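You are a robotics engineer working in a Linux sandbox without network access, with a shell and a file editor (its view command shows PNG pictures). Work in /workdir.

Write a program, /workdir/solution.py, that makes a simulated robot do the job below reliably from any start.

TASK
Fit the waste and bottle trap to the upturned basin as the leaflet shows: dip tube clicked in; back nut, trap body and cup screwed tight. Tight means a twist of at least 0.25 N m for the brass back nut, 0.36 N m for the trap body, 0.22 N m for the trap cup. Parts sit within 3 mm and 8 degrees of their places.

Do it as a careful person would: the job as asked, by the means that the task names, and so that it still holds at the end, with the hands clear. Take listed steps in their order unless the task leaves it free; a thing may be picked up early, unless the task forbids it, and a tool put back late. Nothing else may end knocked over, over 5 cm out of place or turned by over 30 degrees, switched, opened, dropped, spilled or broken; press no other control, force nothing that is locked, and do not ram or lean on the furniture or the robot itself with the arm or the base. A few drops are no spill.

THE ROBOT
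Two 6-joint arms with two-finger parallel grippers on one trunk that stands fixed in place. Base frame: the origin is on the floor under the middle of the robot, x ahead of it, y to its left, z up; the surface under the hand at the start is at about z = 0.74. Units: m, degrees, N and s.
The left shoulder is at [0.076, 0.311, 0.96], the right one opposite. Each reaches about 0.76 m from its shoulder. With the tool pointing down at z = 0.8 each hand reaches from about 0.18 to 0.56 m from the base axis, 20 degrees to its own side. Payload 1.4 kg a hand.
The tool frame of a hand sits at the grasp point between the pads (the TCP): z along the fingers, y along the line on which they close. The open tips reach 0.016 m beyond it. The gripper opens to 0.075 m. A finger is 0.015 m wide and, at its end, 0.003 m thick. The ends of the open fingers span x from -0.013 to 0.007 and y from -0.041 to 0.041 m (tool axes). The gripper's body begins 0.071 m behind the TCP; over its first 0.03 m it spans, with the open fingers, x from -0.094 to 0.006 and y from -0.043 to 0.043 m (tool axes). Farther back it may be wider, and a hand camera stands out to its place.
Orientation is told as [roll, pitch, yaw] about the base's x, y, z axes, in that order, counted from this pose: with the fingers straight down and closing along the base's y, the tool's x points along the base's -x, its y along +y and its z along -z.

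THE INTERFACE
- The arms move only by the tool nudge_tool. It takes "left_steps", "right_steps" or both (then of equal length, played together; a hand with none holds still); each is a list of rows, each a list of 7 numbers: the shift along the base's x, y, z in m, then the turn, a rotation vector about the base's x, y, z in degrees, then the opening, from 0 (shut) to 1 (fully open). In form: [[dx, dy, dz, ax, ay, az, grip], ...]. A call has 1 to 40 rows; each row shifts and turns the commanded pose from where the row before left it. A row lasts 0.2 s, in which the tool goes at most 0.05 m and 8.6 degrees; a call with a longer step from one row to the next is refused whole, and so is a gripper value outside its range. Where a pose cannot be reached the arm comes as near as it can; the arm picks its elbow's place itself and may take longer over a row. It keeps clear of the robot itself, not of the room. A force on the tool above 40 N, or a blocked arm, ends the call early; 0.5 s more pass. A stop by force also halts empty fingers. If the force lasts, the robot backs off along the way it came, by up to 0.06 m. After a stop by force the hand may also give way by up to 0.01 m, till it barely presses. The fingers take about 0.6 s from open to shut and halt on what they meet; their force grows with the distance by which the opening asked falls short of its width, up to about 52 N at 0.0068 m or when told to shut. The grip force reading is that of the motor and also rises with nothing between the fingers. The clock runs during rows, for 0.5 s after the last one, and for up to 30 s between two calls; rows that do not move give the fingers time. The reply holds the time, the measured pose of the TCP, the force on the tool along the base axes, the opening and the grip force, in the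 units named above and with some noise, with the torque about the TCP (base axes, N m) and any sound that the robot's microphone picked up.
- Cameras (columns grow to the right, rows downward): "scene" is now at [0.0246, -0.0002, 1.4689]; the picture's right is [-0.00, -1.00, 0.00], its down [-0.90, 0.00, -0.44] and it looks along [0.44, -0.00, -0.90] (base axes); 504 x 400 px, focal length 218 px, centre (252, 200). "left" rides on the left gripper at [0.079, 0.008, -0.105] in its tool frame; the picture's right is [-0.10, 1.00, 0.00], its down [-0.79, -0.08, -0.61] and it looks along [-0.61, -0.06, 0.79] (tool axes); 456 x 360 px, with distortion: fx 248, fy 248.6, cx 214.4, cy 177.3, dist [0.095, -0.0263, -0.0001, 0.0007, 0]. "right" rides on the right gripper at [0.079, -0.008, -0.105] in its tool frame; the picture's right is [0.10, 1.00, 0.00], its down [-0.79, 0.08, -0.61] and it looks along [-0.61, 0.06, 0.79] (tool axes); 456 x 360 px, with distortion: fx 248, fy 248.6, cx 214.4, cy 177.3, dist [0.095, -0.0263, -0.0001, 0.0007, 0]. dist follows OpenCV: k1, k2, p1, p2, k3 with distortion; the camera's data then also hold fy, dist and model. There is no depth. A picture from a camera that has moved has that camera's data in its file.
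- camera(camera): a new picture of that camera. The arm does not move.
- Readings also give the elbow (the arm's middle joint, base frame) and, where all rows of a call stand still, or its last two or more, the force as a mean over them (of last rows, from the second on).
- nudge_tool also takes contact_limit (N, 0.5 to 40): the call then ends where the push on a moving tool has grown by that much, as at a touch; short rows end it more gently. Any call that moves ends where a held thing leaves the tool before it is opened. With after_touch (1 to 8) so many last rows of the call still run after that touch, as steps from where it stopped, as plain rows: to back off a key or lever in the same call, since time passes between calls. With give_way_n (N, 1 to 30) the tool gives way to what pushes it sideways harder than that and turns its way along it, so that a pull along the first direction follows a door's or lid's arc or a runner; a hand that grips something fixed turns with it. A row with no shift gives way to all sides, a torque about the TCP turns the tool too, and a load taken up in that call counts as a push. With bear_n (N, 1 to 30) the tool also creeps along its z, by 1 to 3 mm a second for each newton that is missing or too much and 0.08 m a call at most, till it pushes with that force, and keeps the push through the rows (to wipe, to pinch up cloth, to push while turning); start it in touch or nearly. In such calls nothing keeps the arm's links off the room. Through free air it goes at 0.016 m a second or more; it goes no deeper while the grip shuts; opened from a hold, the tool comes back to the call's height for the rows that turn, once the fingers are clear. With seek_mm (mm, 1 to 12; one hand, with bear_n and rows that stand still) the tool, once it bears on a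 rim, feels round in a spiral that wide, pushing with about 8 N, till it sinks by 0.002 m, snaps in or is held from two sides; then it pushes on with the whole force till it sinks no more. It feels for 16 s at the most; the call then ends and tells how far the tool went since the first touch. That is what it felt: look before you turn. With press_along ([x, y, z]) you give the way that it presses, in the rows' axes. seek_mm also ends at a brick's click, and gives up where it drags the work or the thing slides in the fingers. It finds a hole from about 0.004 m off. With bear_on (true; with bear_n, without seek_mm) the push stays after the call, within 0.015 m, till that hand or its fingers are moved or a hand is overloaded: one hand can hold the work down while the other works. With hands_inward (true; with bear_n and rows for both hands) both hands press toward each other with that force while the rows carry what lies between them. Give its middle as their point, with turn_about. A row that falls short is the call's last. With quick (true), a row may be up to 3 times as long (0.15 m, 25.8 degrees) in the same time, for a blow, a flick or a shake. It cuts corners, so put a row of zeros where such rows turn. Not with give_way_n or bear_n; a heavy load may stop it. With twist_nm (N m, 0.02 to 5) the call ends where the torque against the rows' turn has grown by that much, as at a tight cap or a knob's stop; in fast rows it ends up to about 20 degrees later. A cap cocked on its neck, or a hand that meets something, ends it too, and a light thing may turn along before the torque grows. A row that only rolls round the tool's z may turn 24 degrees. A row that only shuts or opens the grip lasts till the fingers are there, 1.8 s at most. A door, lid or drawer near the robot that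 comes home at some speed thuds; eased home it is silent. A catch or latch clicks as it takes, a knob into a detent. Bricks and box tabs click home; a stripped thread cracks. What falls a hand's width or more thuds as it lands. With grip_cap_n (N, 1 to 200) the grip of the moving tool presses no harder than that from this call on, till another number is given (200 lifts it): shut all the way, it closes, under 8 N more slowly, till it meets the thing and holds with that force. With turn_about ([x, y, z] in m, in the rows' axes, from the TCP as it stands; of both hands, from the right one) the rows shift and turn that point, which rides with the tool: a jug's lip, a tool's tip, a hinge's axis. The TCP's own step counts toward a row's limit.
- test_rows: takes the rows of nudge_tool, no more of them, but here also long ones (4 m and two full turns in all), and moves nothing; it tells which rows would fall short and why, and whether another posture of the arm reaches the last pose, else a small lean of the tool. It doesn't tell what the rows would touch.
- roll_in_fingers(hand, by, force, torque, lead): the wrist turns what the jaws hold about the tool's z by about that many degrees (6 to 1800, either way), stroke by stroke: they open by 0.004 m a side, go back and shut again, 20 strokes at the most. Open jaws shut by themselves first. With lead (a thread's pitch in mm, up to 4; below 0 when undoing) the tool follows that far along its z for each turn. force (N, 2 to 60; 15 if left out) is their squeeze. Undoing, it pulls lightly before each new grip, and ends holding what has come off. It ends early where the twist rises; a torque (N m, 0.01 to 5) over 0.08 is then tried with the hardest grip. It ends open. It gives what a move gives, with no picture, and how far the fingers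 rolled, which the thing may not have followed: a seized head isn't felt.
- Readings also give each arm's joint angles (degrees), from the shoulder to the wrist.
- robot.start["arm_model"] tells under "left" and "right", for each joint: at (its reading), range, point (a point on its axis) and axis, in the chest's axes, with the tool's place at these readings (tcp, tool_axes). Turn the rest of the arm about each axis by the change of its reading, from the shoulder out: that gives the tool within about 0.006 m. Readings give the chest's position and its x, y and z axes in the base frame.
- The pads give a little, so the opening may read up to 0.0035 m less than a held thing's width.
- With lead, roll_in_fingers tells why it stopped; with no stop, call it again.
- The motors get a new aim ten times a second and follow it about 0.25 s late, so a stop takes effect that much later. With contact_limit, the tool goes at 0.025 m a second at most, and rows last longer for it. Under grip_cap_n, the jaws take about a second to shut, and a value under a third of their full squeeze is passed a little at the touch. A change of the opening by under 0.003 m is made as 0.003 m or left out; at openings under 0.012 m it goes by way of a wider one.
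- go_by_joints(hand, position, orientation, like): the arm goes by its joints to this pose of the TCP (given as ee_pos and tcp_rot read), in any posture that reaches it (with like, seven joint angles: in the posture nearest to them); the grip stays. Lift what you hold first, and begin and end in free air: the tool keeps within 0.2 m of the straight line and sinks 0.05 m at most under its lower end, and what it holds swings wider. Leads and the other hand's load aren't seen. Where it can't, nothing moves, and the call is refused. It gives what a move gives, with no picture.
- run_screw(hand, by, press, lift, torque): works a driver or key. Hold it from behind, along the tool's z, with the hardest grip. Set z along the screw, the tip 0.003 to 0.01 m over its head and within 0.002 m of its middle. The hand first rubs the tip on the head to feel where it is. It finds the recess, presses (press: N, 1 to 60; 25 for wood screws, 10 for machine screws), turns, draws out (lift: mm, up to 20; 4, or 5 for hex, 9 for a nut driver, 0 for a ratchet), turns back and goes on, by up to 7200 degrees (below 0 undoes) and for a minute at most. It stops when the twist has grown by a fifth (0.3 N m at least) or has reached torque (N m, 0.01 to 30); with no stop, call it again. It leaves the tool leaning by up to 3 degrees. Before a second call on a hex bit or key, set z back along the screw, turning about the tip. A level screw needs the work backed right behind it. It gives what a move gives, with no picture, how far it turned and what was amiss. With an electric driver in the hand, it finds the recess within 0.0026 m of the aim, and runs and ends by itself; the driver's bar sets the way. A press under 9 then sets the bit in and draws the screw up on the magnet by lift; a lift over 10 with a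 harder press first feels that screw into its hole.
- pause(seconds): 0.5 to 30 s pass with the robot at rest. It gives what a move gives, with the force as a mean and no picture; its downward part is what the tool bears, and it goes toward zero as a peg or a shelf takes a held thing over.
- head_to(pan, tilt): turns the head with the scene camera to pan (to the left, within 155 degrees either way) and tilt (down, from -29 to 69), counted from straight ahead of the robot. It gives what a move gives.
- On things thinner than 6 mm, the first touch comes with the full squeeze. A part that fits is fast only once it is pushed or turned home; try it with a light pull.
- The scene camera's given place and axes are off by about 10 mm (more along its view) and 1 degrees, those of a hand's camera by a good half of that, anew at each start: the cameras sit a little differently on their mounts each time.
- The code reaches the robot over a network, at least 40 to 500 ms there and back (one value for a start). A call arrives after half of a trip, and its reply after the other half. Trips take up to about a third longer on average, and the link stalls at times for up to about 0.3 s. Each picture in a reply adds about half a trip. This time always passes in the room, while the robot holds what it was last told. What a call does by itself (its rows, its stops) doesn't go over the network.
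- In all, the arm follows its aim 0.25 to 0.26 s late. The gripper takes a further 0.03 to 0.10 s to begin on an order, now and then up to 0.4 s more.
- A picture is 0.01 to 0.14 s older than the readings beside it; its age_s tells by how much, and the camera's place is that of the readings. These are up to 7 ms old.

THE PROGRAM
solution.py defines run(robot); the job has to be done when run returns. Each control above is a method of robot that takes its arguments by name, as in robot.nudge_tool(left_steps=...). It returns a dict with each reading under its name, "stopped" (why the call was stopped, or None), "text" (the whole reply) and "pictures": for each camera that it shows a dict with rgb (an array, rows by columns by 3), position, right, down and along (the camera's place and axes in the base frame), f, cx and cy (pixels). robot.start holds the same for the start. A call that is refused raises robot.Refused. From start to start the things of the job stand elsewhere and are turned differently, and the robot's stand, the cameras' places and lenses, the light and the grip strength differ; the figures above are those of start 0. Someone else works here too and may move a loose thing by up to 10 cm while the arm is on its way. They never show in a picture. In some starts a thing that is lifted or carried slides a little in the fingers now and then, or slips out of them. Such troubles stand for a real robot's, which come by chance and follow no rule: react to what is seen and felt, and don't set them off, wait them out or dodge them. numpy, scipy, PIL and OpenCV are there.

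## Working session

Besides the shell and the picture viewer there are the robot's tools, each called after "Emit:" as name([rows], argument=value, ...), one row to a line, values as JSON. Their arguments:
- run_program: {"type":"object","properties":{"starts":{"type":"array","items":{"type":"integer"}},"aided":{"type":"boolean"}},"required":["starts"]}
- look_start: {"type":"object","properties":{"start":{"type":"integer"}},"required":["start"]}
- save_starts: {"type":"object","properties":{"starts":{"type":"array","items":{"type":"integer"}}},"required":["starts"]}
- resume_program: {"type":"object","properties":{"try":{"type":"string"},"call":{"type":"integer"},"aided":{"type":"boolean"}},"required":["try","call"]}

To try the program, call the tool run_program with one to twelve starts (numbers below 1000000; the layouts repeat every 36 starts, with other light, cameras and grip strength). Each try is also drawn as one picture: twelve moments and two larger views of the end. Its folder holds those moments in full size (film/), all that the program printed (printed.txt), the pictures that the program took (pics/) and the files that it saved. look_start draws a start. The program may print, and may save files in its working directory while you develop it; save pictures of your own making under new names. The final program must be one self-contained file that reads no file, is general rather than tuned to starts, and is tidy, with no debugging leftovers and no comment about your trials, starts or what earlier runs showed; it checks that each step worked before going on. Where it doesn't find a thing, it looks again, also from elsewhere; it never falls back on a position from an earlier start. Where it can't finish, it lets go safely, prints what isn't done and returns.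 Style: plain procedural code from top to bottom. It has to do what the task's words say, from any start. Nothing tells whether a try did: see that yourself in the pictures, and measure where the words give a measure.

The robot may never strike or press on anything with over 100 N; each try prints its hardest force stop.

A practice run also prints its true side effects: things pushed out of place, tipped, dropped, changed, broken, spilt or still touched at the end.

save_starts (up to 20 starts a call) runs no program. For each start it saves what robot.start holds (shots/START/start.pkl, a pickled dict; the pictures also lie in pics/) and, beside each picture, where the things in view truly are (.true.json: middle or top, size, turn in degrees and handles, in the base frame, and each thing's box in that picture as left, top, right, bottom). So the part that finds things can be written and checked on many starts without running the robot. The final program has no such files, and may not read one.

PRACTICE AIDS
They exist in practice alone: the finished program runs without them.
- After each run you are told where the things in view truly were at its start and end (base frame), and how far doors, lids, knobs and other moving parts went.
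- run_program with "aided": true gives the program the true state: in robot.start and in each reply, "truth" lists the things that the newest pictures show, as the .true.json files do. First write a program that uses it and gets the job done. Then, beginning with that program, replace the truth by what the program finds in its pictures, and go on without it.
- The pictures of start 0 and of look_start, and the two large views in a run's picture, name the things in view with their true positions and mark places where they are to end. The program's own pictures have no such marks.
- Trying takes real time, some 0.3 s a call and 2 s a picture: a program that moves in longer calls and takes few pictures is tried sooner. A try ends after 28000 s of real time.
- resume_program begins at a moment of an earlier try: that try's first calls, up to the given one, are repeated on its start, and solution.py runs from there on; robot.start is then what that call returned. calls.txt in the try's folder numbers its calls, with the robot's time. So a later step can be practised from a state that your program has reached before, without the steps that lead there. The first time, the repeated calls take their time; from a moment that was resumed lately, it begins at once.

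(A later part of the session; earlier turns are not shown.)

```bash
cd /workdir; ls; wc -l src/* dev/*.py | tail -40
```

```text
build.py
dev
lg.sh
nth.sh
pics
runs
shots
solution.py
src
start0
    46 dev/a6.py
    17 dev/a7.py
    41 dev/a8.py
    31 dev/a9.py
   218 dev/arm.py
    27 dev/b1.py
    10 dev/b2.py
    20 dev/b3.py
    13 dev/b4.py
    14 dev/b5.py
    15 dev/b6.py
    49 dev/b7.py
    12 dev/b8.py
    17 dev/c1.py
    12 dev/c2.py
    16 dev/cat.py
    10 dev/crop.py
    11 dev/d1.py
    13 dev/d2.py
     7 dev/d3.py
    55 dev/dv.py
    55 dev/e1.py
    91 dev/e2.py
    93 dev/e3.py
    35 dev/ex.py
    30 dev/kin.py
    29 dev/lib0.py
     9 dev/list.py
   108 dev/mo.py
    13 dev/mont.py
   108 dev/plan.py
    72 dev/see.py
    18 dev/shapes.py
    24 dev/show.py
   965 dev/sol.py
    11 dev/t1.py
    13 dev/truth.py
   189 dev/vi.py
    23 dev/x_stack.py
  3684 total
```

```bash
cd /workdir; cat src/s1_arm.py
```

```text
"""Fits the waste and the bottle trap to the upturned basin, in the leaflet's order."""
import cv2
import numpy as np
from scipy.optimize import least_squares
from scipy.spatial.transform import Rotation

UP = np.array([0.0, 0.0, 1.0])
TABLE = 0.74
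OPEN = 0.075
SIDE = {'left': 1.0, 'right': -1.0}
S = {}  # what is known of the robot and the table


# ---------------------------------------------------------------- geometry

def unit(v):
    return v / np.linalg.norm(v, axis=-1, keepdims=True).clip(1e-12)


def turn(v):
    v = np.asarray(v, float)
    return Rotation.from_rotvec(v.reshape(-1, 3)).as_matrix().reshape(v.shape + (3,))


def turn_of(R):
    return Rotation.from_matrix(R).as_rotvec()


def yawed(degrees):
    a = np.radians(np.asarray(degrees, float))
    c, s, zero = np.cos(a), np.sin(a), np.zeros_like(a)
    return np.stack([c, -s, zero, s, c, zero, zero, zero, zero + 1], -1).reshape(a.shape + (3, 3))


def yaw_of(v):
    return np.degrees(np.arctan2(v[..., 1], v[..., 0]))


def lean_of(v):
    """Degrees between a direction and the vertical."""
    return np.degrees(np.arccos(abs(v[..., 2]).clip(0, 1)))


def wrap(degrees):
    return (degrees + 180) % 360 - 180


def apply(R, v):
    return (R @ np.asarray(v)[..., None])[..., 0]


def apart(a, b):
    """Distance as seen from above."""
    return np.linalg.norm((a - b)[..., :2], axis=-1)


def at_height(p, z):
    return p * [1, 1, 0] + np.asarray(z)[..., None] * UP


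def combine(*values):
    """Every combination of the given values, as one flat array for each."""
    return [grid.ravel() for grid in np.meshgrid(*[np.asarray(v, float) for v in values])]


# ---------------------------------------------------------------- arm model

DOWN_POSE = np.diag([-1.0, 1.0, -1.0])
SHOULDER = {hand: np.array([0.06, 0.3 * side, 0.96]) for hand, side in SIDE.items()}
UPPER, FORE, FORE_BEND, WRIST = 0.264, np.hypot(0.245, 0.06), np.arctan2(0.06, 0.245), 0.074
ROLL_TO_TCP = np.array([0.044, 0.0, 0.1663])
Q_LOW = np.radians([-148, -88, 24, -88, 2, -118])
Q_HIGH = np.radians([173, 118, 175, 88, 178, 118])
ERROR_SCALE = np.r_[np.radians([0.7, 2.5, 2.5, 3, 1.5, 2]), [0.001] * 3, np.radians([1.5, 1, 1])]


def tilted(heading, tilt):
    """Tool axes with the closing line level and the fingers leaning toward the heading."""
    return yawed(heading) @ turn(np.radians(np.asarray(tilt, float))[..., None] * [0, -1, 0]) @ DOWN_POSE


def heading_of(R):
    return wrap(yaw_of(R[..., 1]) - 90)


def bearing(hand, p):
    return yaw_of(p - SHOULDER[hand])


def arm_points(hand, q):
    """Elbow, wrist and the centre of the hand's joints. Joints: swing, shoulder, elbow, pitch, lean, roll."""
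    swing, shoulder, elbow, wrist = np.moveaxis(q, -1, 0)[:4]
    fore, pitch = shoulder + elbow - np.pi / 2 - FORE_BEND, shoulder + elbow + wrist - np.pi
    out = 0.02 + np.cumsum([UPPER * np.sin(shoulder), FORE * np.cos(fore), -WRIST * np.sin(pitch)], 0)
    z = np.cumsum([UPPER * np.cos(shoulder), -FORE * np.sin(fore), -WRIST * np.cos(pitch)], 0)
    return SHOULDER[hand] + np.stack([out * np.cos(swing), out * np.sin(swing), z], -1)


def forward(hand, q):
    angles = np.stack([q[..., 0], q[..., 1:4].sum(-1) - np.pi, np.pi / 2 - q[..., 4]], -1)
    R = Rotation.from_euler('ZYX', angles).as_matrix() @ yawed(-np.degrees(q[..., 5])) @ DOWN_POSE
    return arm_points(hand, q)[2] + R @ ROLL_TO_TCP, R


def inverse(hand, p, R):
    centre = p - R @ ROLL_TO_TCP - SHOULDER[hand]
    swing = yaw_of(centre)
    M = yawed(-swing) @ R @ DOWN_POSE
    pitch = np.arctan2(M[..., 0, 2], M[..., 2, 2])
    pitch = np.where(pitch > 2, pitch - 2 * np.pi, pitch)
    out = np.hypot(centre[..., 0], centre[..., 1]) - 0.02 + WRIST * np.sin(pitch)
    z = centre[..., 2] + WRIST * np.cos(pitch)
    bend = np.arccos(np.clip((out ** 2 + z ** 2 - UPPER ** 2 - FORE ** 2) / (2 * UPPER * FORE), -1, 1))
    shoulder = np.arctan2(out, z) - np.arctan2(FORE * np.sin(bend), UPPER + FORE * np.cos(bend))
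    elbow = bend + FORE_BEND
    lean = np.pi / 2 + np.arcsin(np.clip(M[..., 1, 2], -1, 1))
    roll = -np.arctan2(M[..., 1, 0], M[..., 1, 1])
    return np.stack([np.radians(swing), shoulder, elbow, pitch + np.pi - shoulder - elbow, lean, roll], -1)


def margin(q):
    return np.degrees(np.minimum(q - Q_LOW, Q_HIGH - q).min(-1))


def joint_error(q, errors):
    """What the joints truly differ from their readings: zero offsets and sag under the arm's weight."""
    d = np.zeros_like(q) + errors[:6]
    d[..., 1] += errors[9] * np.sin(q[..., 1])
    d[..., 2] += errors[10] * np.sin(q[..., 1] + q[..., 2] - FORE_BEND)
    d[..., 3] += errors[11] * np.sin(q[..., 1:4].sum(-1)) * np.sin(q[..., 4])
    return d


def true_pose(hand, q, errors=None):
    errors = S['errors'][hand] if errors is None else errors
    p, R = forward(hand, q + joint_error(q, errors))
    return p + R @ errors[6:9], R


def solve(hand, p, R):
    """Joint readings at which the tool truly has this pose."""
    errors = S['errors'][hand]
    q = inverse(hand, p - R @ errors[6:9], R)
    return q - joint_error(q - joint_error(q, errors), errors)


def read_pose(hand):
    R = Rotation.from_euler('xyz', S['reply'][hand + '_tcp_rot'], degrees=True).as_matrix() @ DOWN_POSE
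    return np.array(S['reply'][hand + '_ee_pos'], float), R


def joints(hand):
    return inverse(hand, *read_pose(hand))


def pose(hand):
    return true_pose(hand, joints(hand))


def width(hand):
    return S['reply'][hand + '_grip_width']


def twist(hand):
    """Torque that resists a clockwise turn about the vertical through the tool."""
    return S['reply'][hand + '_wrist_torque'][2]


# ---------------------------------------------------------------- moving

SAG = np.radians([0, -0.21, -0.17, 0, 0, 0])
FRICTION = np.radians([0.42, -0.08, 0.99, 0.86, 0.81, 0.69])
FRICTION_PER_METRE = np.radians([0, 3.66, 0, 0, 0, 0])
LEAST_MOVE = np.radians([1.0, -1.2, 1.5, -1.5, 1.5, 1.5])


def send(hand, aims, rest=3, **options):
    """Play joint aims as rows of the tool. False if the arm was stopped or fell short."""
    rows, (p0, R0) = [], forward(hand, S['aim'][hand])
    for aim in aims:
        p, R = forward(hand, aim)
        step = np.r_[p - p0, np.degrees(turn_of(R @ R0.T))]
        n = int(max(np.linalg.norm(step[:3]) / 0.049, np.linalg.norm(step[3:]) / 8.5)) + 1
        rows += [[*(step / n).tolist(), S['grip'][hand]]] * n
        p0, R0, S['aim'][hand] = p, R, aim
    rows += [[0, 0, 0, 0, 0, 0, S['grip'][hand]]] * rest
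    S['heard'] = ''
    for first in range(0, len(rows), 40):
        reply = S['reply'] = S['robot'].nudge_tool(**{hand + '_steps': rows[first:first + 40]}, **options)
        note(reply)  # dev
        S['heard'] += reply['text']
        if reply['stopped'] or 'as far as the arm can' in reply['text']:
            S['aim'][hand] = joints(hand)
            return False
    return True


def follow(hand, qs, bias=0.0, **options):
    """Go through joint postures, leading each joint by as much as friction makes it trail."""
    last, aims = joints(hand), []
    lead = S['aim'][hand] - last
    for q in qs:
        step = np.where(abs(q - last) > np.radians(0.04), q - last, 0)
        friction = FRICTION + FRICTION_PER_METRE * apart(arm_points(hand, q)[2], SHOULDER[hand])
        lead = np.where(step != 0, SAG + np.sign(step) * friction + bias, lead)
        last = last + step
        aims.append(q + lead)
    return send(hand, aims, **options)


def go(hand, p, R, step=0.01, **options):
    """Go in a straight line."""
    p0, R0 = pose(hand)
    v = turn_of(R @ R0.T)
    n = int(max(np.linalg.norm(p - p0) / step, np.degrees(np.linalg.norm(v)) / 6)) + 1
    u = np.arange(1, n + 1)[:, None] / n
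    qs = solve(hand, p0 + u * (p - p0), turn(u * v) @ R0)
    return follow(hand, qs.clip(Q_LOW + 0.03, Q_HIGH - 0.03), **options)


def lift(hand, height):
    p, R = pose(hand)
    return go(hand, p + UP * height, R)


def helix(p, R, axis, degrees, rises):
    """A pose turned about a vertical axis and raised."""
    Y = yawed(degrees)
    return axis + apply(Y, p - axis) + np.asarray(rises)[..., None] * UP, Y @ R


def stroke(hand, p, R, axis, height=0.03, through=0.0, bias=0.0, **options):
    """Come down to a pose, and on through it if asked, with a slight turn about a vertical axis.

    Every joint is then under way, so none sticks and the hand yields to small sideways forces.
    Returns by how much the joints missed the end.
    """
    rises = np.linspace(height, -through, int((height + through) / 0.003) + 2)
    for rate in (500, 250, -250, 0):
        qs = solve(hand, *helix(p, R, axis, rises.clip(-0.03, 0.03) * rate, rises))
        if margin(qs).min() > 2:
            break
    span = qs[0] - solve(hand, p, R)
    way = np.sign(np.where(abs(span) > np.radians(0.3), span, LEAST_MOVE))
    qs += (rises.clip(0) / height)[:, None] * (way * np.maximum(abs(span), abs(LEAST_MOVE)) - span)
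    there = np.linspace(joints(hand), qs[0], 4)[1:]
    follow(hand, np.vstack([there, qs[:1], qs]).clip(Q_LOW + 0.03, Q_HIGH - 0.03), bias, **options)
    return qs[-1] - joints(hand)


def set_grip(hand, opening, force=200, rows=4):
    S['grip'][hand] = float(np.clip(opening / OPEN, 0, 1))
    send(hand, [], rest=rows, grip_cap_n=force)
    return width(hand)
```

```bash
cd /workdir; cat src/s2_vision.py
```

```text
# ---------------------------------------------------------------- shapes of the parts

def ring(inner, outer, foot, top):
    return [(inner, foot), (outer, foot), (outer, top), (inner, top)]


def solid(profile, branch_at=None, hexagon=False, smooth=(), oval=(1, 1)):
    """A turned solid from its corners (radius, height) in mm, anticlockwise. A branch lies along the part's x."""
    P = np.array(profile, float)
    low = P[:, 1].min() - 100
    air = np.ones((int(np.ptp(P[:, 1]) * 4) + 801, int(P[:, 0].max() * 4) + 401), np.uint8)
    cv2.fillPoly(air, [np.round((P - [0, low]) * 64).astype(np.int32)], 0, shift=4)
    gap = (cv2.distanceTransform(air, cv2.DIST_L2, 5) - cv2.distanceTransform(1 - air, cv2.DIST_L2, 5)) / 4000
    axes = np.eye(3) if branch_at is None else turn([0, np.pi / 2, 0])
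    return dict(P=P / 1000, gap=gap, low=low / 1000, origin=UP * (branch_at or 0) / 1000, axes=axes,
                hexagon=hexagon, smooth=smooth, oval=np.r_[oval, 1])


ROUND = [(28 + 2 * np.sin(a), 2 - 2 * np.cos(a)) for a in (np.arange(12) + 0.5) * np.pi / 6]
SHAPE = dict(
    rubber=[solid(ring(24, 29.5, 0.7, 5.3))],
    white=[solid(ring(24, 29.5, 0.6, 2.4))],
    red=[solid(ring(14, 20, 0.6, 2.4))],
    blue=[solid(ROUND, smooth=range(12))],
    collar=[solid(ring(24, 29, 0.5, 19.5)), solid(ring(7.2, 9.2, 28, 51.5), branch_at=10)],
    nut=[solid(ring(23.7, 29.5, 0, 1.8)), solid(ring(23.7, 26.5, 1, 11), hexagon=True)],
    tube=[solid(ring(14.3, 16.1, 0.3, 79.7))],
    cup=[solid([(26, 0), (30, 0), (30, 37.5), (25.2, 46), (0, 46), (0, 43), (26, 43)])],
    body=[solid([(21.2, 0), (26.9, 0), (26.9, 15), (23.8, 15), (23.8, 18.5), (29.1, 22.5), (29.1, 57.5),
                 (26, 57.5), (26, 70), (22.1, 70)]),
          solid([(14, 26), (16.6, 26), (16.6, 39.7), (17.5, 39.7), (17.5, 58), (14, 58)], branch_at=39)],
    waste=[solid([(12, -62), (22.4, -62), (22.4, -16), (19.6, -15.5), (19.6, -2.7), (14, -2.7), (14, 0), (12, 0)])],
    basin=[solid([(0, -132), (132, -132), (132, -130), (124, -130), (120, -112), (110, -90), (95, -76), (70, -67),
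                  (40, -63), (0, -62)], smooth=range(4, 9))])
BORE = 0.012
HEX_FROM = 0.0245  # radius beyond which the nut is six-sided


def kind(key):
    return key.split()[-1]


def hex_stretch(angle):
    return 1 / np.cos((angle + np.pi / 6) % (np.pi / 3) - np.pi / 6)


def distance(shape, c, A, X):
    """Distance of points from a shape at (c, A): below zero inside it, 0.1 m at the most."""
    gap = np.full(X.shape[:-1], 0.1)
    for s in shape:
        L = ((X - c) @ A - s['origin']) @ s['axes'] / s['oval']
        r = np.hypot(L[..., 0], L[..., 1])
        if s['hexagon']:
            r = np.maximum(r / hex_stretch(np.arctan2(L[..., 1], L[..., 0])), np.minimum(r, HEX_FROM))
        i = ((L[..., 2] - s['low']) * 4000 + 0.5).astype(int).clip(0, s['gap'].shape[0] - 1)
        j = (r * 4000 + 0.5).astype(int).clip(0, s['gap'].shape[1] - 1)
        gap = np.minimum(gap, s['gap'][i, j])
    return gap


def solid_edges(s, eye):
    """Rims and side lines of a solid that face the eye: points, tangents, outward directions (zero on creases)."""
    P, edges = s['P'], []
    side = np.roll(P, -1, 0) - P
    face = unit(np.c_[side[:, 1], -side[:, 0]])
    for i, (r, z) in enumerate(P):
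        n = int(2 * np.pi * r / 0.003)
        if n:
            a = (np.arange(n) + 0.5) * 2 * np.pi / n
            x = np.c_[r * np.cos(a), r * np.sin(a), np.full(n, z)]
            if s['hexagon'] and r > HEX_FROM:
                x[:, :2] *= hex_stretch(a)[:, None]
                a = np.round(a / (np.pi / 3)) * np.pi / 3
            n0, n1 = [np.c_[f[0] * np.cos(a), f[0] * np.sin(a), np.full(n, f[1])] for f in (face[i - 1], face[i])]
            seen0, seen1 = (n0 * (eye - x)).sum(1) > 0, (n1 * (eye - x)).sum(1) > 0
            convex = face[i - 1, 0] * face[i, 1] > face[i - 1, 1] * face[i, 0]
            keep = (seen0 ^ seen1) & convex if i in s['smooth'] else seen0 | seen1 if convex else seen0 & seen1
            outward = (n0 + n1) * (seen0 ^ seen1)[:, None]
            edges.append((x[keep], np.c_[-np.sin(a), np.cos(a), 0 * a][keep], outward[keep]))
        n = int(np.linalg.norm(side[i]) / 0.003 + 0.5)
        if n and face[i, 0] > 0.05 and not s['hexagon']:
            cos = (face[i, 0] * r + face[i, 1] * (z - eye[2])) / (face[i, 0] * np.hypot(*eye[:2]) + 1e-9)
            along = P[i] + (np.arange(n)[:, None] + 0.5) / n * side[i]
            for sign in (-1, 1) if abs(cos) < 1 else ():
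                a = np.arctan2(eye[1], eye[0]) + sign * np.arccos(cos)
                plane = np.array([[np.cos(a), np.sin(a), 0], UP])
                edges.append((along @ plane, np.tile(unit(side[i]) @ plane, (n, 1)), np.tile(face[i] @ plane, (n, 1))))
    return [np.concatenate(v) for v in zip(*edges)]


def outline(shape, c, A, eye, others=()):
    """The edges of a shape that neither it nor the other shapes hide from the eye."""
    edges = []
    for s in shape:
        B, origin = A @ s['axes'], c + A @ s['origin']
        X, T, O = solid_edges(s, (eye - origin) @ B)
        edges.append((X * s['oval'] @ B.T + origin, T * s['oval'] @ B.T, O @ B.T))
    X, T, O = [np.concatenate(v) for v in zip(*edges)]
    steps = np.r_[np.arange(0.0005, 0.02, 0.001), np.arange(0.02, 0.09, 0.002)]
    sight = X[:, None] + unit(eye - X)[:, None] * steps[:, None]
    seen = np.all([distance(*thing, sight).min(1) > -0.0003 for thing in [(shape, c, A), *others]], 0)
    return X[seen], T[seen], O[seen]


# ---------------------------------------------------------------- pictures

def edge_maps(image):
    gx, gy = [cv2.Sobel(image, cv2.CV_32F, *d, scale=1 / 8).reshape(*image.shape[:2], -1) for d in ((1, 0), (0, 1))]
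    xx, yy, xy = (gx * gx).mean(2), (gy * gy).mean(2), (gx * gy).mean(2)
    return dict(gx=gx, gy=gy, flow=np.dstack([xx - yy, 2 * xy]) / (xx + yy + 4)[..., None])


def make_view(picture):
    rgb = picture['rgb'].astype(np.float32)
    tint = np.log(cv2.GaussianBlur(rgb, (0, 0), 1.0) + 4)
    return dict(edge_maps(cv2.GaussianBlur(np.sqrt(rgb + 8) * 16, (0, 0), 0.8)), grey=rgb.mean(2),
                warm=tint[..., 0] - tint[..., 1], cool=tint[..., 2] - tint[..., 1], light=tint.mean(2),
                eye=np.array(picture['position'], float),
                axes=Rotation.from_matrix([picture['right'], picture['down'], picture['along']]).as_matrix(),
                f=np.array([picture['f'], picture.get('fy', picture['f'])]),
                centre=np.array([picture['cx'], picture['cy']]), k=np.array(picture.get('dist', [0, 0]))[:2],
                free=np.pad(np.ones(np.subtract(rgb.shape[:2], 6), np.float32), 3))


def project(view, X):
    v = (X - view['eye']) @ view['axes'].T
    u = v[..., :2] / v[..., 2:].clip(0.005)
    r2 = (u * u).sum(-1, keepdims=True).clip(0, 2.5)
    return u * (1 + view['k'][0] * r2 + view['k'][1] * r2 * r2) * view['f'] + view['centre']


def ray(view, px):
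    u = bent = (np.asarray(px, float) - view['centre']) / view['f']
    for _ in range(6):
        r2 = (u * u).sum(-1, keepdims=True)
        u = bent / (1 + view['k'][0] * r2 + view['k'][1] * r2 * r2)
    return unit(np.concatenate([u, np.ones_like(u[..., :1])], -1) @ view['axes'])


def on_level(view, px, z):
    d = ray(view, px)
    return view['eye'] + d * (z - view['eye'][2]) / d[..., 2:]


def sample(image, px, how=cv2.INTER_LINEAR):
    flat = px.reshape(-1, 2).astype(np.float32)
    grid = np.pad(flat, ((0, 1024 - len(flat) % 1024), (0, 0))).reshape(-1, 1024, 2)
    values = cv2.remap(image, grid, None, how).reshape((-1,) + image.shape[2:])
    return values[:len(flat)].reshape(px.shape[:-1] + image.shape[2:])


def flatten(view, X, T, O):
    """Edge points in the picture, with their outward normals."""
    px = project(view, X)
    n = unit(project(view, X + T * 1e-4) - px)[..., ::-1] * [1, -1]
    inward = ((project(view, X + O * 1e-4) - px) * n).sum(-1, keepdims=True) < 0
    return px, np.where(inward, -n, n)


def find_edges(view, px, n, reach):
    """How far along its normal each point is from an edge in the picture, and how sure that is."""
    steps = np.arange(-reach - 0.5, reach + 0.51, 0.5)
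    gx, gy = [sample(view[g], px[:, None] + steps[:, None] * n[:, None], cv2.INTER_CUBIC) for g in ('gx', 'gy')]
    nx, ny = n[:, 0, None, None], n[:, 1, None, None]
    along, across = [np.sqrt((g ** 2).mean(2)) for g in (gx * nx + gy * ny, gy * nx - gx * ny)]
    peak = (along[:, 1:-1] >= along[:, :-2]) & (along[:, 1:-1] > along[:, 2:])
    power = (along - 1.2 * across)[:, 1:-1].clip(0) * peak
    row, best = np.arange(len(px)), (np.sqrt(power) * np.exp(-0.5 * (steps[1:-1] / reach) ** 2)).argmax(1)
    a, b, c = [along[row, best + k] for k in range(3)]
    sure = power[row, best] ** 2 / (power[row, best] ** 2 + 4) * (sample(view['free'], px) > 0.99)
    return steps[best + 1] + 0.25 * ((a - c) / (a - 2 * b + c - 1e-6)).clip(-1, 1), sure


def slopes(view, X, n, c):
    """How the edge points move along their normals as the shape shifts and turns about c."""
    px = project(view, X)
    G = np.stack([((project(view, X + d * 1e-5) - px) * n).sum(1) * 1e5 for d in np.eye(3)], 1)
    return np.c_[G, np.cross(X - c, G)]


def refine(view, shape, c, A, loose, others=()):
    """Fit an outline to the picture's edges. loose: the expected error of place (m) and of turn (degrees)."""
    c0, A0 = c, A
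    W = np.diag(1 / np.r_[np.broadcast_to(loose[0], 3), np.radians(np.broadcast_to(loose[1], 3))] ** 2)
    for reach in (4, 3, 2, 1.5, 1.5):
        X, T, O = outline(shape, c, A, view['eye'], others)
        px, n = flatten(view, X, T, O)
        off, sure = find_edges(view, px, n, reach)
        J, worth = slopes(view, X, n, c), np.where(O.any(1), 1, 0.6)
        away, d = np.r_[c - c0, turn_of(A @ A0.T)], np.zeros(6)
        for _ in range(6):
            w = sure * worth / (1 + ((off - J @ d) / (0.3 * reach)) ** 2) ** 2
            d = np.linalg.solve(J.T @ (J * w[:, None]) + W, J.T @ (w * off) - W @ away)
        c, A = c + d[:3], turn(d[3:]) @ A
    seen = worth * (sample(view['free'], px) > 0.99)
    fit = dict(c=c, A=A, match=(sure * worth * (abs(off - J @ d) < 0.8)).sum() / (seen.sum() + 3), seen=seen.sum())
    fit['dbg'] = px, w  # dev
    return fit


def search(view, shape, c, turns, span, depths, cue=None, others=(), keep=4):
    """Slide an outline over the picture; cue is a map that is high on the thing. Gives the best (score, c, A)."""
    rise = view['flow'] * 0
    if cue is not None:
        cue = cv2.GaussianBlur(cue, (0, 0), 1.2)
        rise = np.dstack([cv2.Sobel(cue, cv2.CV_32F, *d, scale=1 / 8) for d in ((1, 0), (0, 1))])
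        rise /= np.sqrt((rise * rise).sum(2, keepdims=True) + 0.02 ** 2)
    maps = np.dstack([cv2.GaussianBlur(view['flow'], (0, 0), 1.0) * 1.4, rise, np.full_like(view['free'], -0.15)])
    m = int(span * view['f'][0] / np.linalg.norm(c - view['eye'])) + 1
    maps, found = np.pad(maps * view['free'][..., None], ((2 * m, 2 * m), (2 * m, 2 * m), (0, 0))), []
    for A in turns:
        edges = outline(shape, c, A, view['eye'], others)
        X, T, O = [v[::max(1, len(v) // 130)] for v in edges]
        worth = np.where(O.any(1), 1, 0.5)
        for depth in depths:
            c1 = view['eye'] + (c - view['eye']) * depth
            px, n = flatten(view, X + c1 - c, T, O)
            weights = np.c_[(n[:, 0] ** 2 - n[:, 1] ** 2) * worth, 2 * n[:, 0] * n[:, 1] * worth,
                            -n * O.any(1)[:, None], worth].astype(np.float32)
            score = np.zeros((2 * m + 1, 2 * m + 1), np.float32)
            for (x, y), weight in zip(np.round(px).astype(int) + 2 * m, weights):
                if m <= x < maps.shape[1] - m and m <= y < maps.shape[0] - m:
                    score += maps[y - m:y + m + 1, x - m:x + m + 1] @ weight
            y, x = np.unravel_index(score.argmax(), score.shape)
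            d0, d = unit(c1 - view['eye']), ray(view, project(view, c1) + [x - m, y - m])
            found.append((score.max() / (worth.sum() + 1e-6) + 0.15, view['eye'] + d * np.linalg.norm(c1 - view['eye']),
                          turn(np.cross(d0, d) * 0.5) @ A))
    best = []
    for score, c1, A1 in sorted(found, key=lambda f: -f[0]):
        if all(np.linalg.norm(project(view, c1) - project(view, c2)) > 4 or np.linalg.norm(turn_of(A1 @ A2.T)) > 0.3
               for _, c2, A2 in best):
            best.append((score, c1, A1))
    return best[:keep]


def locate(view, name, c, turns, span=0.025, loose=(0.02, 8), others=(), depths=(0.9, 0.95, 1, 1.05, 1.1), shape=None):
    """The best fit of a part's outline near where it is expected."""
    shape = shape or SHAPE[name]
    cue = view['cool'] - view['warm'] if name == 'blue' else view['warm'] * (-1 if name in ('rubber', 'white') else 1)
    if name in ('red', 'blue'):
        view = dict(view, **edge_maps(cue * 96))
    fits = [dict(refine(view, shape, c1, A1, loose, others), score=score)
            for score, c1, A1 in search(view, shape, c, turns, span, depths, cue, others)]
    fit = max(fits, key=lambda f: f['match'] + 0.5 * f['score'])
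    show_fit(view, name, fit)  # dev
    return fit


def find_bore(view, c, span):
    """The waste's bore, a dark disc, near where it is expected: its centre, and how well it matches."""
    a = np.arange(48) * np.pi / 24
    spokes = np.c_[np.cos(a), np.sin(a), 0 * a]
    rim, n = flatten(view, c + BORE * spokes, np.cross(UP, spokes), spokes)
    middle, light = rim.mean(0), np.log(cv2.GaussianBlur(view['grey'], (0, 0), 0.7) + 8)
    m = int(span * view['f'][0] / np.linalg.norm(c - view['eye'])) + 1
    shifts, scales = np.stack(combine(*[range(-m, m + 1)] * 2), 1)[:, None], np.array([0.88, 0.94, 1, 1.06, 1.12])
    scores = []
    for scale in scales:
        px = middle + shifts + (rim - middle) * scale
        inner, core = sample(light, px - 1.5 * n), sample(light, middle + shifts + (rim - middle) * 0.5)
        step = (sample(light, px + 1.5 * n) - inner).clip(None, 0.8) * sample(view['free'], px)
        scores.append(step.mean(1) - abs(np.c_[inner, core] - np.median(core, 1)[:, None]).clip(0, 0.5).mean(1))
    k, i = np.unravel_index(np.argmax(scores), np.shape(scores))
    c = view['eye'] + ray(view, project(view, c) + shifts[i, 0]) * np.linalg.norm(c - view['eye']) / scales[k]
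    steps = np.arange(-3.5, 3.55, 0.1)
    for _ in range(2):
        rim, n = flatten(view, c + BORE * spokes, np.cross(UP, spokes), spokes)
        grey = sample(view['grey'], rim[:, None] + steps[:, None] * n[:, None], cv2.INTER_CUBIC)
        half = (np.median(grey[:, 5:15]) + np.percentile(grey[:, 50:58].mean(1), 35)) / 2
        off = steps[((grey > half) & (steps > -2.45)).argmax(1)] - 0.05
        J = slopes(view, c + BORE * spokes, n, c)[:, :3]
        d = least_squares(lambda d: J @ d / 1000 - off, np.zeros(3), loss='cauchy', f_scale=0.25)
        c = c + d.x / 1000
    fit = dict(c=c, A=np.eye(3), match=(abs(d.fun) < 0.5).mean() * min(1, np.max(scores) / 0.3))
    show_fit(view, 'bore', dict(fit, dbg=(rim, abs(d.fun) < 0.5)))  # dev
    return fit


def off_table(view, area):
    """How far each pixel's tint is from the green of the table: 1 and more on things. area: where the table may be."""
    tint = np.dstack([view['warm'], view['cool']])
    green = area & (tint.sum(2) < np.percentile(tint.sum(2)[area], 25))
    usual = np.median(tint[green], 0)
    for _ in range(3):
        weight = cv2.GaussianBlur(green.astype(np.float32), (0, 0), 14)[..., None]
        local = (cv2.GaussianBlur(tint * green[..., None], (0, 0), 14) + 0.01 * usual) / (weight + 0.01)
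        off = ((tint - np.minimum(local, usual + 0.1)) / [0.1, 0.16]).max(2)
        green = area & (cv2.erode((off < 0.6).astype(np.uint8), np.ones((3, 3))) > 0)
    return off.astype(np.float32)


def shadow(view, shape, c, A):
    """The pixels that a shape covers."""
    covered = np.zeros(view['grey'].shape, np.uint8)
    a = np.arange(24) * np.pi / 12
    for s in shape:
        rims = [project(view, c + (np.c_[r * np.cos(a), r * np.sin(a), 0 * a + z] @ s['axes'].T + s['origin']) @ A.T)
                for r, z in s['P']]
        hull = cv2.convexHull((np.concatenate(rims).clip(-2000, 2000) * 16).astype(np.int32))
        cv2.fillConvexPoly(covered, hull, 1, shift=4)
    return covered


# ---------------------------------------------------------------- hand cameras and the arms' errors

FINGER = np.array([(-38.6, 0, -30.6), (-18.9, 0, 0), (-5.9, 0, 14.8), (-2.4, 0, 15.6), (6, 1.5, 19.3),
                   (7.4, 6.3, -14.1), (8.7, 12.6, -32.9), (10.3, 19.5, -54), (14.5, 16.7, -64.5)]) / 1000
FINGER_ROOT = np.array([(14, 20, -70), (-20, 30, -70), (-60, 0, -55)]) / 1000
PALM = np.array([(8, -90, -66), (8, 0, -66), (8, 90, -66), (8, 90, -120), (8, 0, -160), (8, -90, -120)]) / 1000


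def find_mount(hand, views):
    """Where a camera truly sits on its hand, from the outline of the open fingers."""
    s = SIDE[hand]
    eye = np.array([0.079, 0.008 * s, -0.105])
    axes = Rotation.from_matrix([[-0.1 * s, 0.995, 0], [-0.787, -0.079 * s, -0.612], [-0.609, -0.061 * s, 0.791]])
    camera, X, T = dict(views[0], eye=eye, axes=axes.as_matrix()), [], []
    for sign in (1, -1):
        corners = (FINGER + [0, OPEN / 2, 0]) * [1, sign, 1]
        for a, b in zip(corners, corners[1:]):
            n = max(2, int(np.linalg.norm(b - a) / 0.002))
            X.append(a + (b - a) * (np.arange(n)[:, None] + 0.5) / n)
            T.append(np.tile(unit(b - a), (n, 1)))
    X, T = np.concatenate(X), np.concatenate(T)
    shifts = np.stack(combine(*[np.arange(-0.018, 0.0181, 0.0012)] * 3), 1)
    flow = sample(cv2.GaussianBlur(sum(v['flow'] for v in views), (0, 0), 0.8), project(camera, X[::3] + shifts[:, None]))
    nx, ny = flatten(camera, X, T, T * 0)[1][::3].T
    c, A = shifts[(flow[..., 0] * (nx * nx - ny * ny) + flow[..., 1] * 2 * nx * ny).mean(1).argmax()], np.eye(3)
    W = np.diag(1 / np.repeat([0.006, 0.008], 3) ** 2)
    for reach in (3, 3, 2, 2, 1.5, 1.5):
        px, n = flatten(camera, X @ A.T + c, T @ A.T, T * 0)
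        J = np.tile(slopes(camera, X @ A.T + c, n, c), (len(views), 1))
        off, sure = map(np.concatenate, zip(*[find_edges(v, px, n, reach) for v in views]))
        w = sure / (1 + (off / (0.4 * reach)) ** 2) ** 2 * 3 / len(views)
        d = np.linalg.solve(J.T @ (J * w[:, None]) + W, J.T @ (w * off) - W @ np.r_[c, turn_of(A)])
        c, A = c + d[:3], turn(d[3:]) @ A
    say('mount', hand, (c * 1e3).round(1), '%.2f' % (sure * (abs(off) < 0.8)).mean())  # dev
    return (eye - c) @ A, camera['axes'] @ A


def placed(view):
    """A hand camera's view, put where the camera truly was by what is now known of the arm."""
    p, R = true_pose(view['hand'], view['q'])
    eye, axes = S['mount'][view['hand']]
    return dict(view, p=p, R=R, eye=p + R @ eye, axes=axes @ R.T)


def mask_hand(view, opening):
    free = view['free'].copy()
    finger = np.vstack([FINGER, FINGER_ROOT]) + [0, opening / 2, 0]
    for corners in (finger, finger * [1, -1, 1], PALM):
        cv2.fillPoly(free, [np.round(project(view, corners @ view['R'].T + view['p'])).astype(np.int32)], 0)
    return dict(view, free=cv2.erode(free, np.ones((5, 5), np.uint8)))


def look(hand):
    reply = S['robot'].camera(camera=hand)
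    view = make_view(reply['pictures'][hand])
    eye, axes = S['told mount'][hand]
    R = view['axes'].T @ axes
    view.update(hand=hand, q=inverse(hand, view['eye'] - R @ eye, R))
    keep_picture(view, reply)  # dev
    return mask_hand(placed(view), width(hand))


def learn(view, label, point, level, normal=None, trust=1.0):
    """Keep a sighting of a point at a known height, and fit the arms' errors to all sightings.

    Sightings with the same label are of the same point; normal is a direction that is truly vertical.
    Gives the point in the corrected frame.
    """
    seen = (point - view['p']) @ view['R']
    upright = np.zeros(3) if normal is None else normal @ view['R']
    S['sightings'].append((view['hand'], view['q'], seen, upright, label, level, trust))
    hands, qs, points, normals, labels, levels, trusts = map(np.array, zip(*S['sightings']))
    same = (labels[:, None] == labels) * trusts ** 2
    same /= same.sum(1, keepdims=True)

    def misfit(u):
        X, N, anchors = np.zeros_like(points), np.zeros_like(points), [u]
        for hand, errors in zip(SIDE, u.reshape(2, -1) * ERROR_SCALE):
            mine, home = hands == hand, np.radians([-15 * SIDE[hand], 15, 110, 55, 90, 0])
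            p, R = true_pose(hand, np.vstack([qs[mine], home]), errors)
            X[mine], N[mine] = p[:-1] + apply(R[:-1], points[mine]), apply(R[:-1], normals[mine])
            anchors.append((p[-1] - forward(hand, home)[0]) / 0.004)
        off = (np.c_[(X - at_height(same @ X, levels)) * 1000, np.degrees(N[:, :2]) * 2] * trusts[:, None]).ravel()
        return np.concatenate(anchors + [off / (1 + (off / 2.5) ** 2) ** 0.25])

    u = least_squares(misfit, np.concatenate([S['errors'][hand] / ERROR_SCALE for hand in SIDE]), max_nfev=8).x
    S['errors'] = dict(zip(SIDE, u.reshape(2, -1) * ERROR_SCALE))
    view = placed(view)
    return view['p'] + view['R'] @ seen
```

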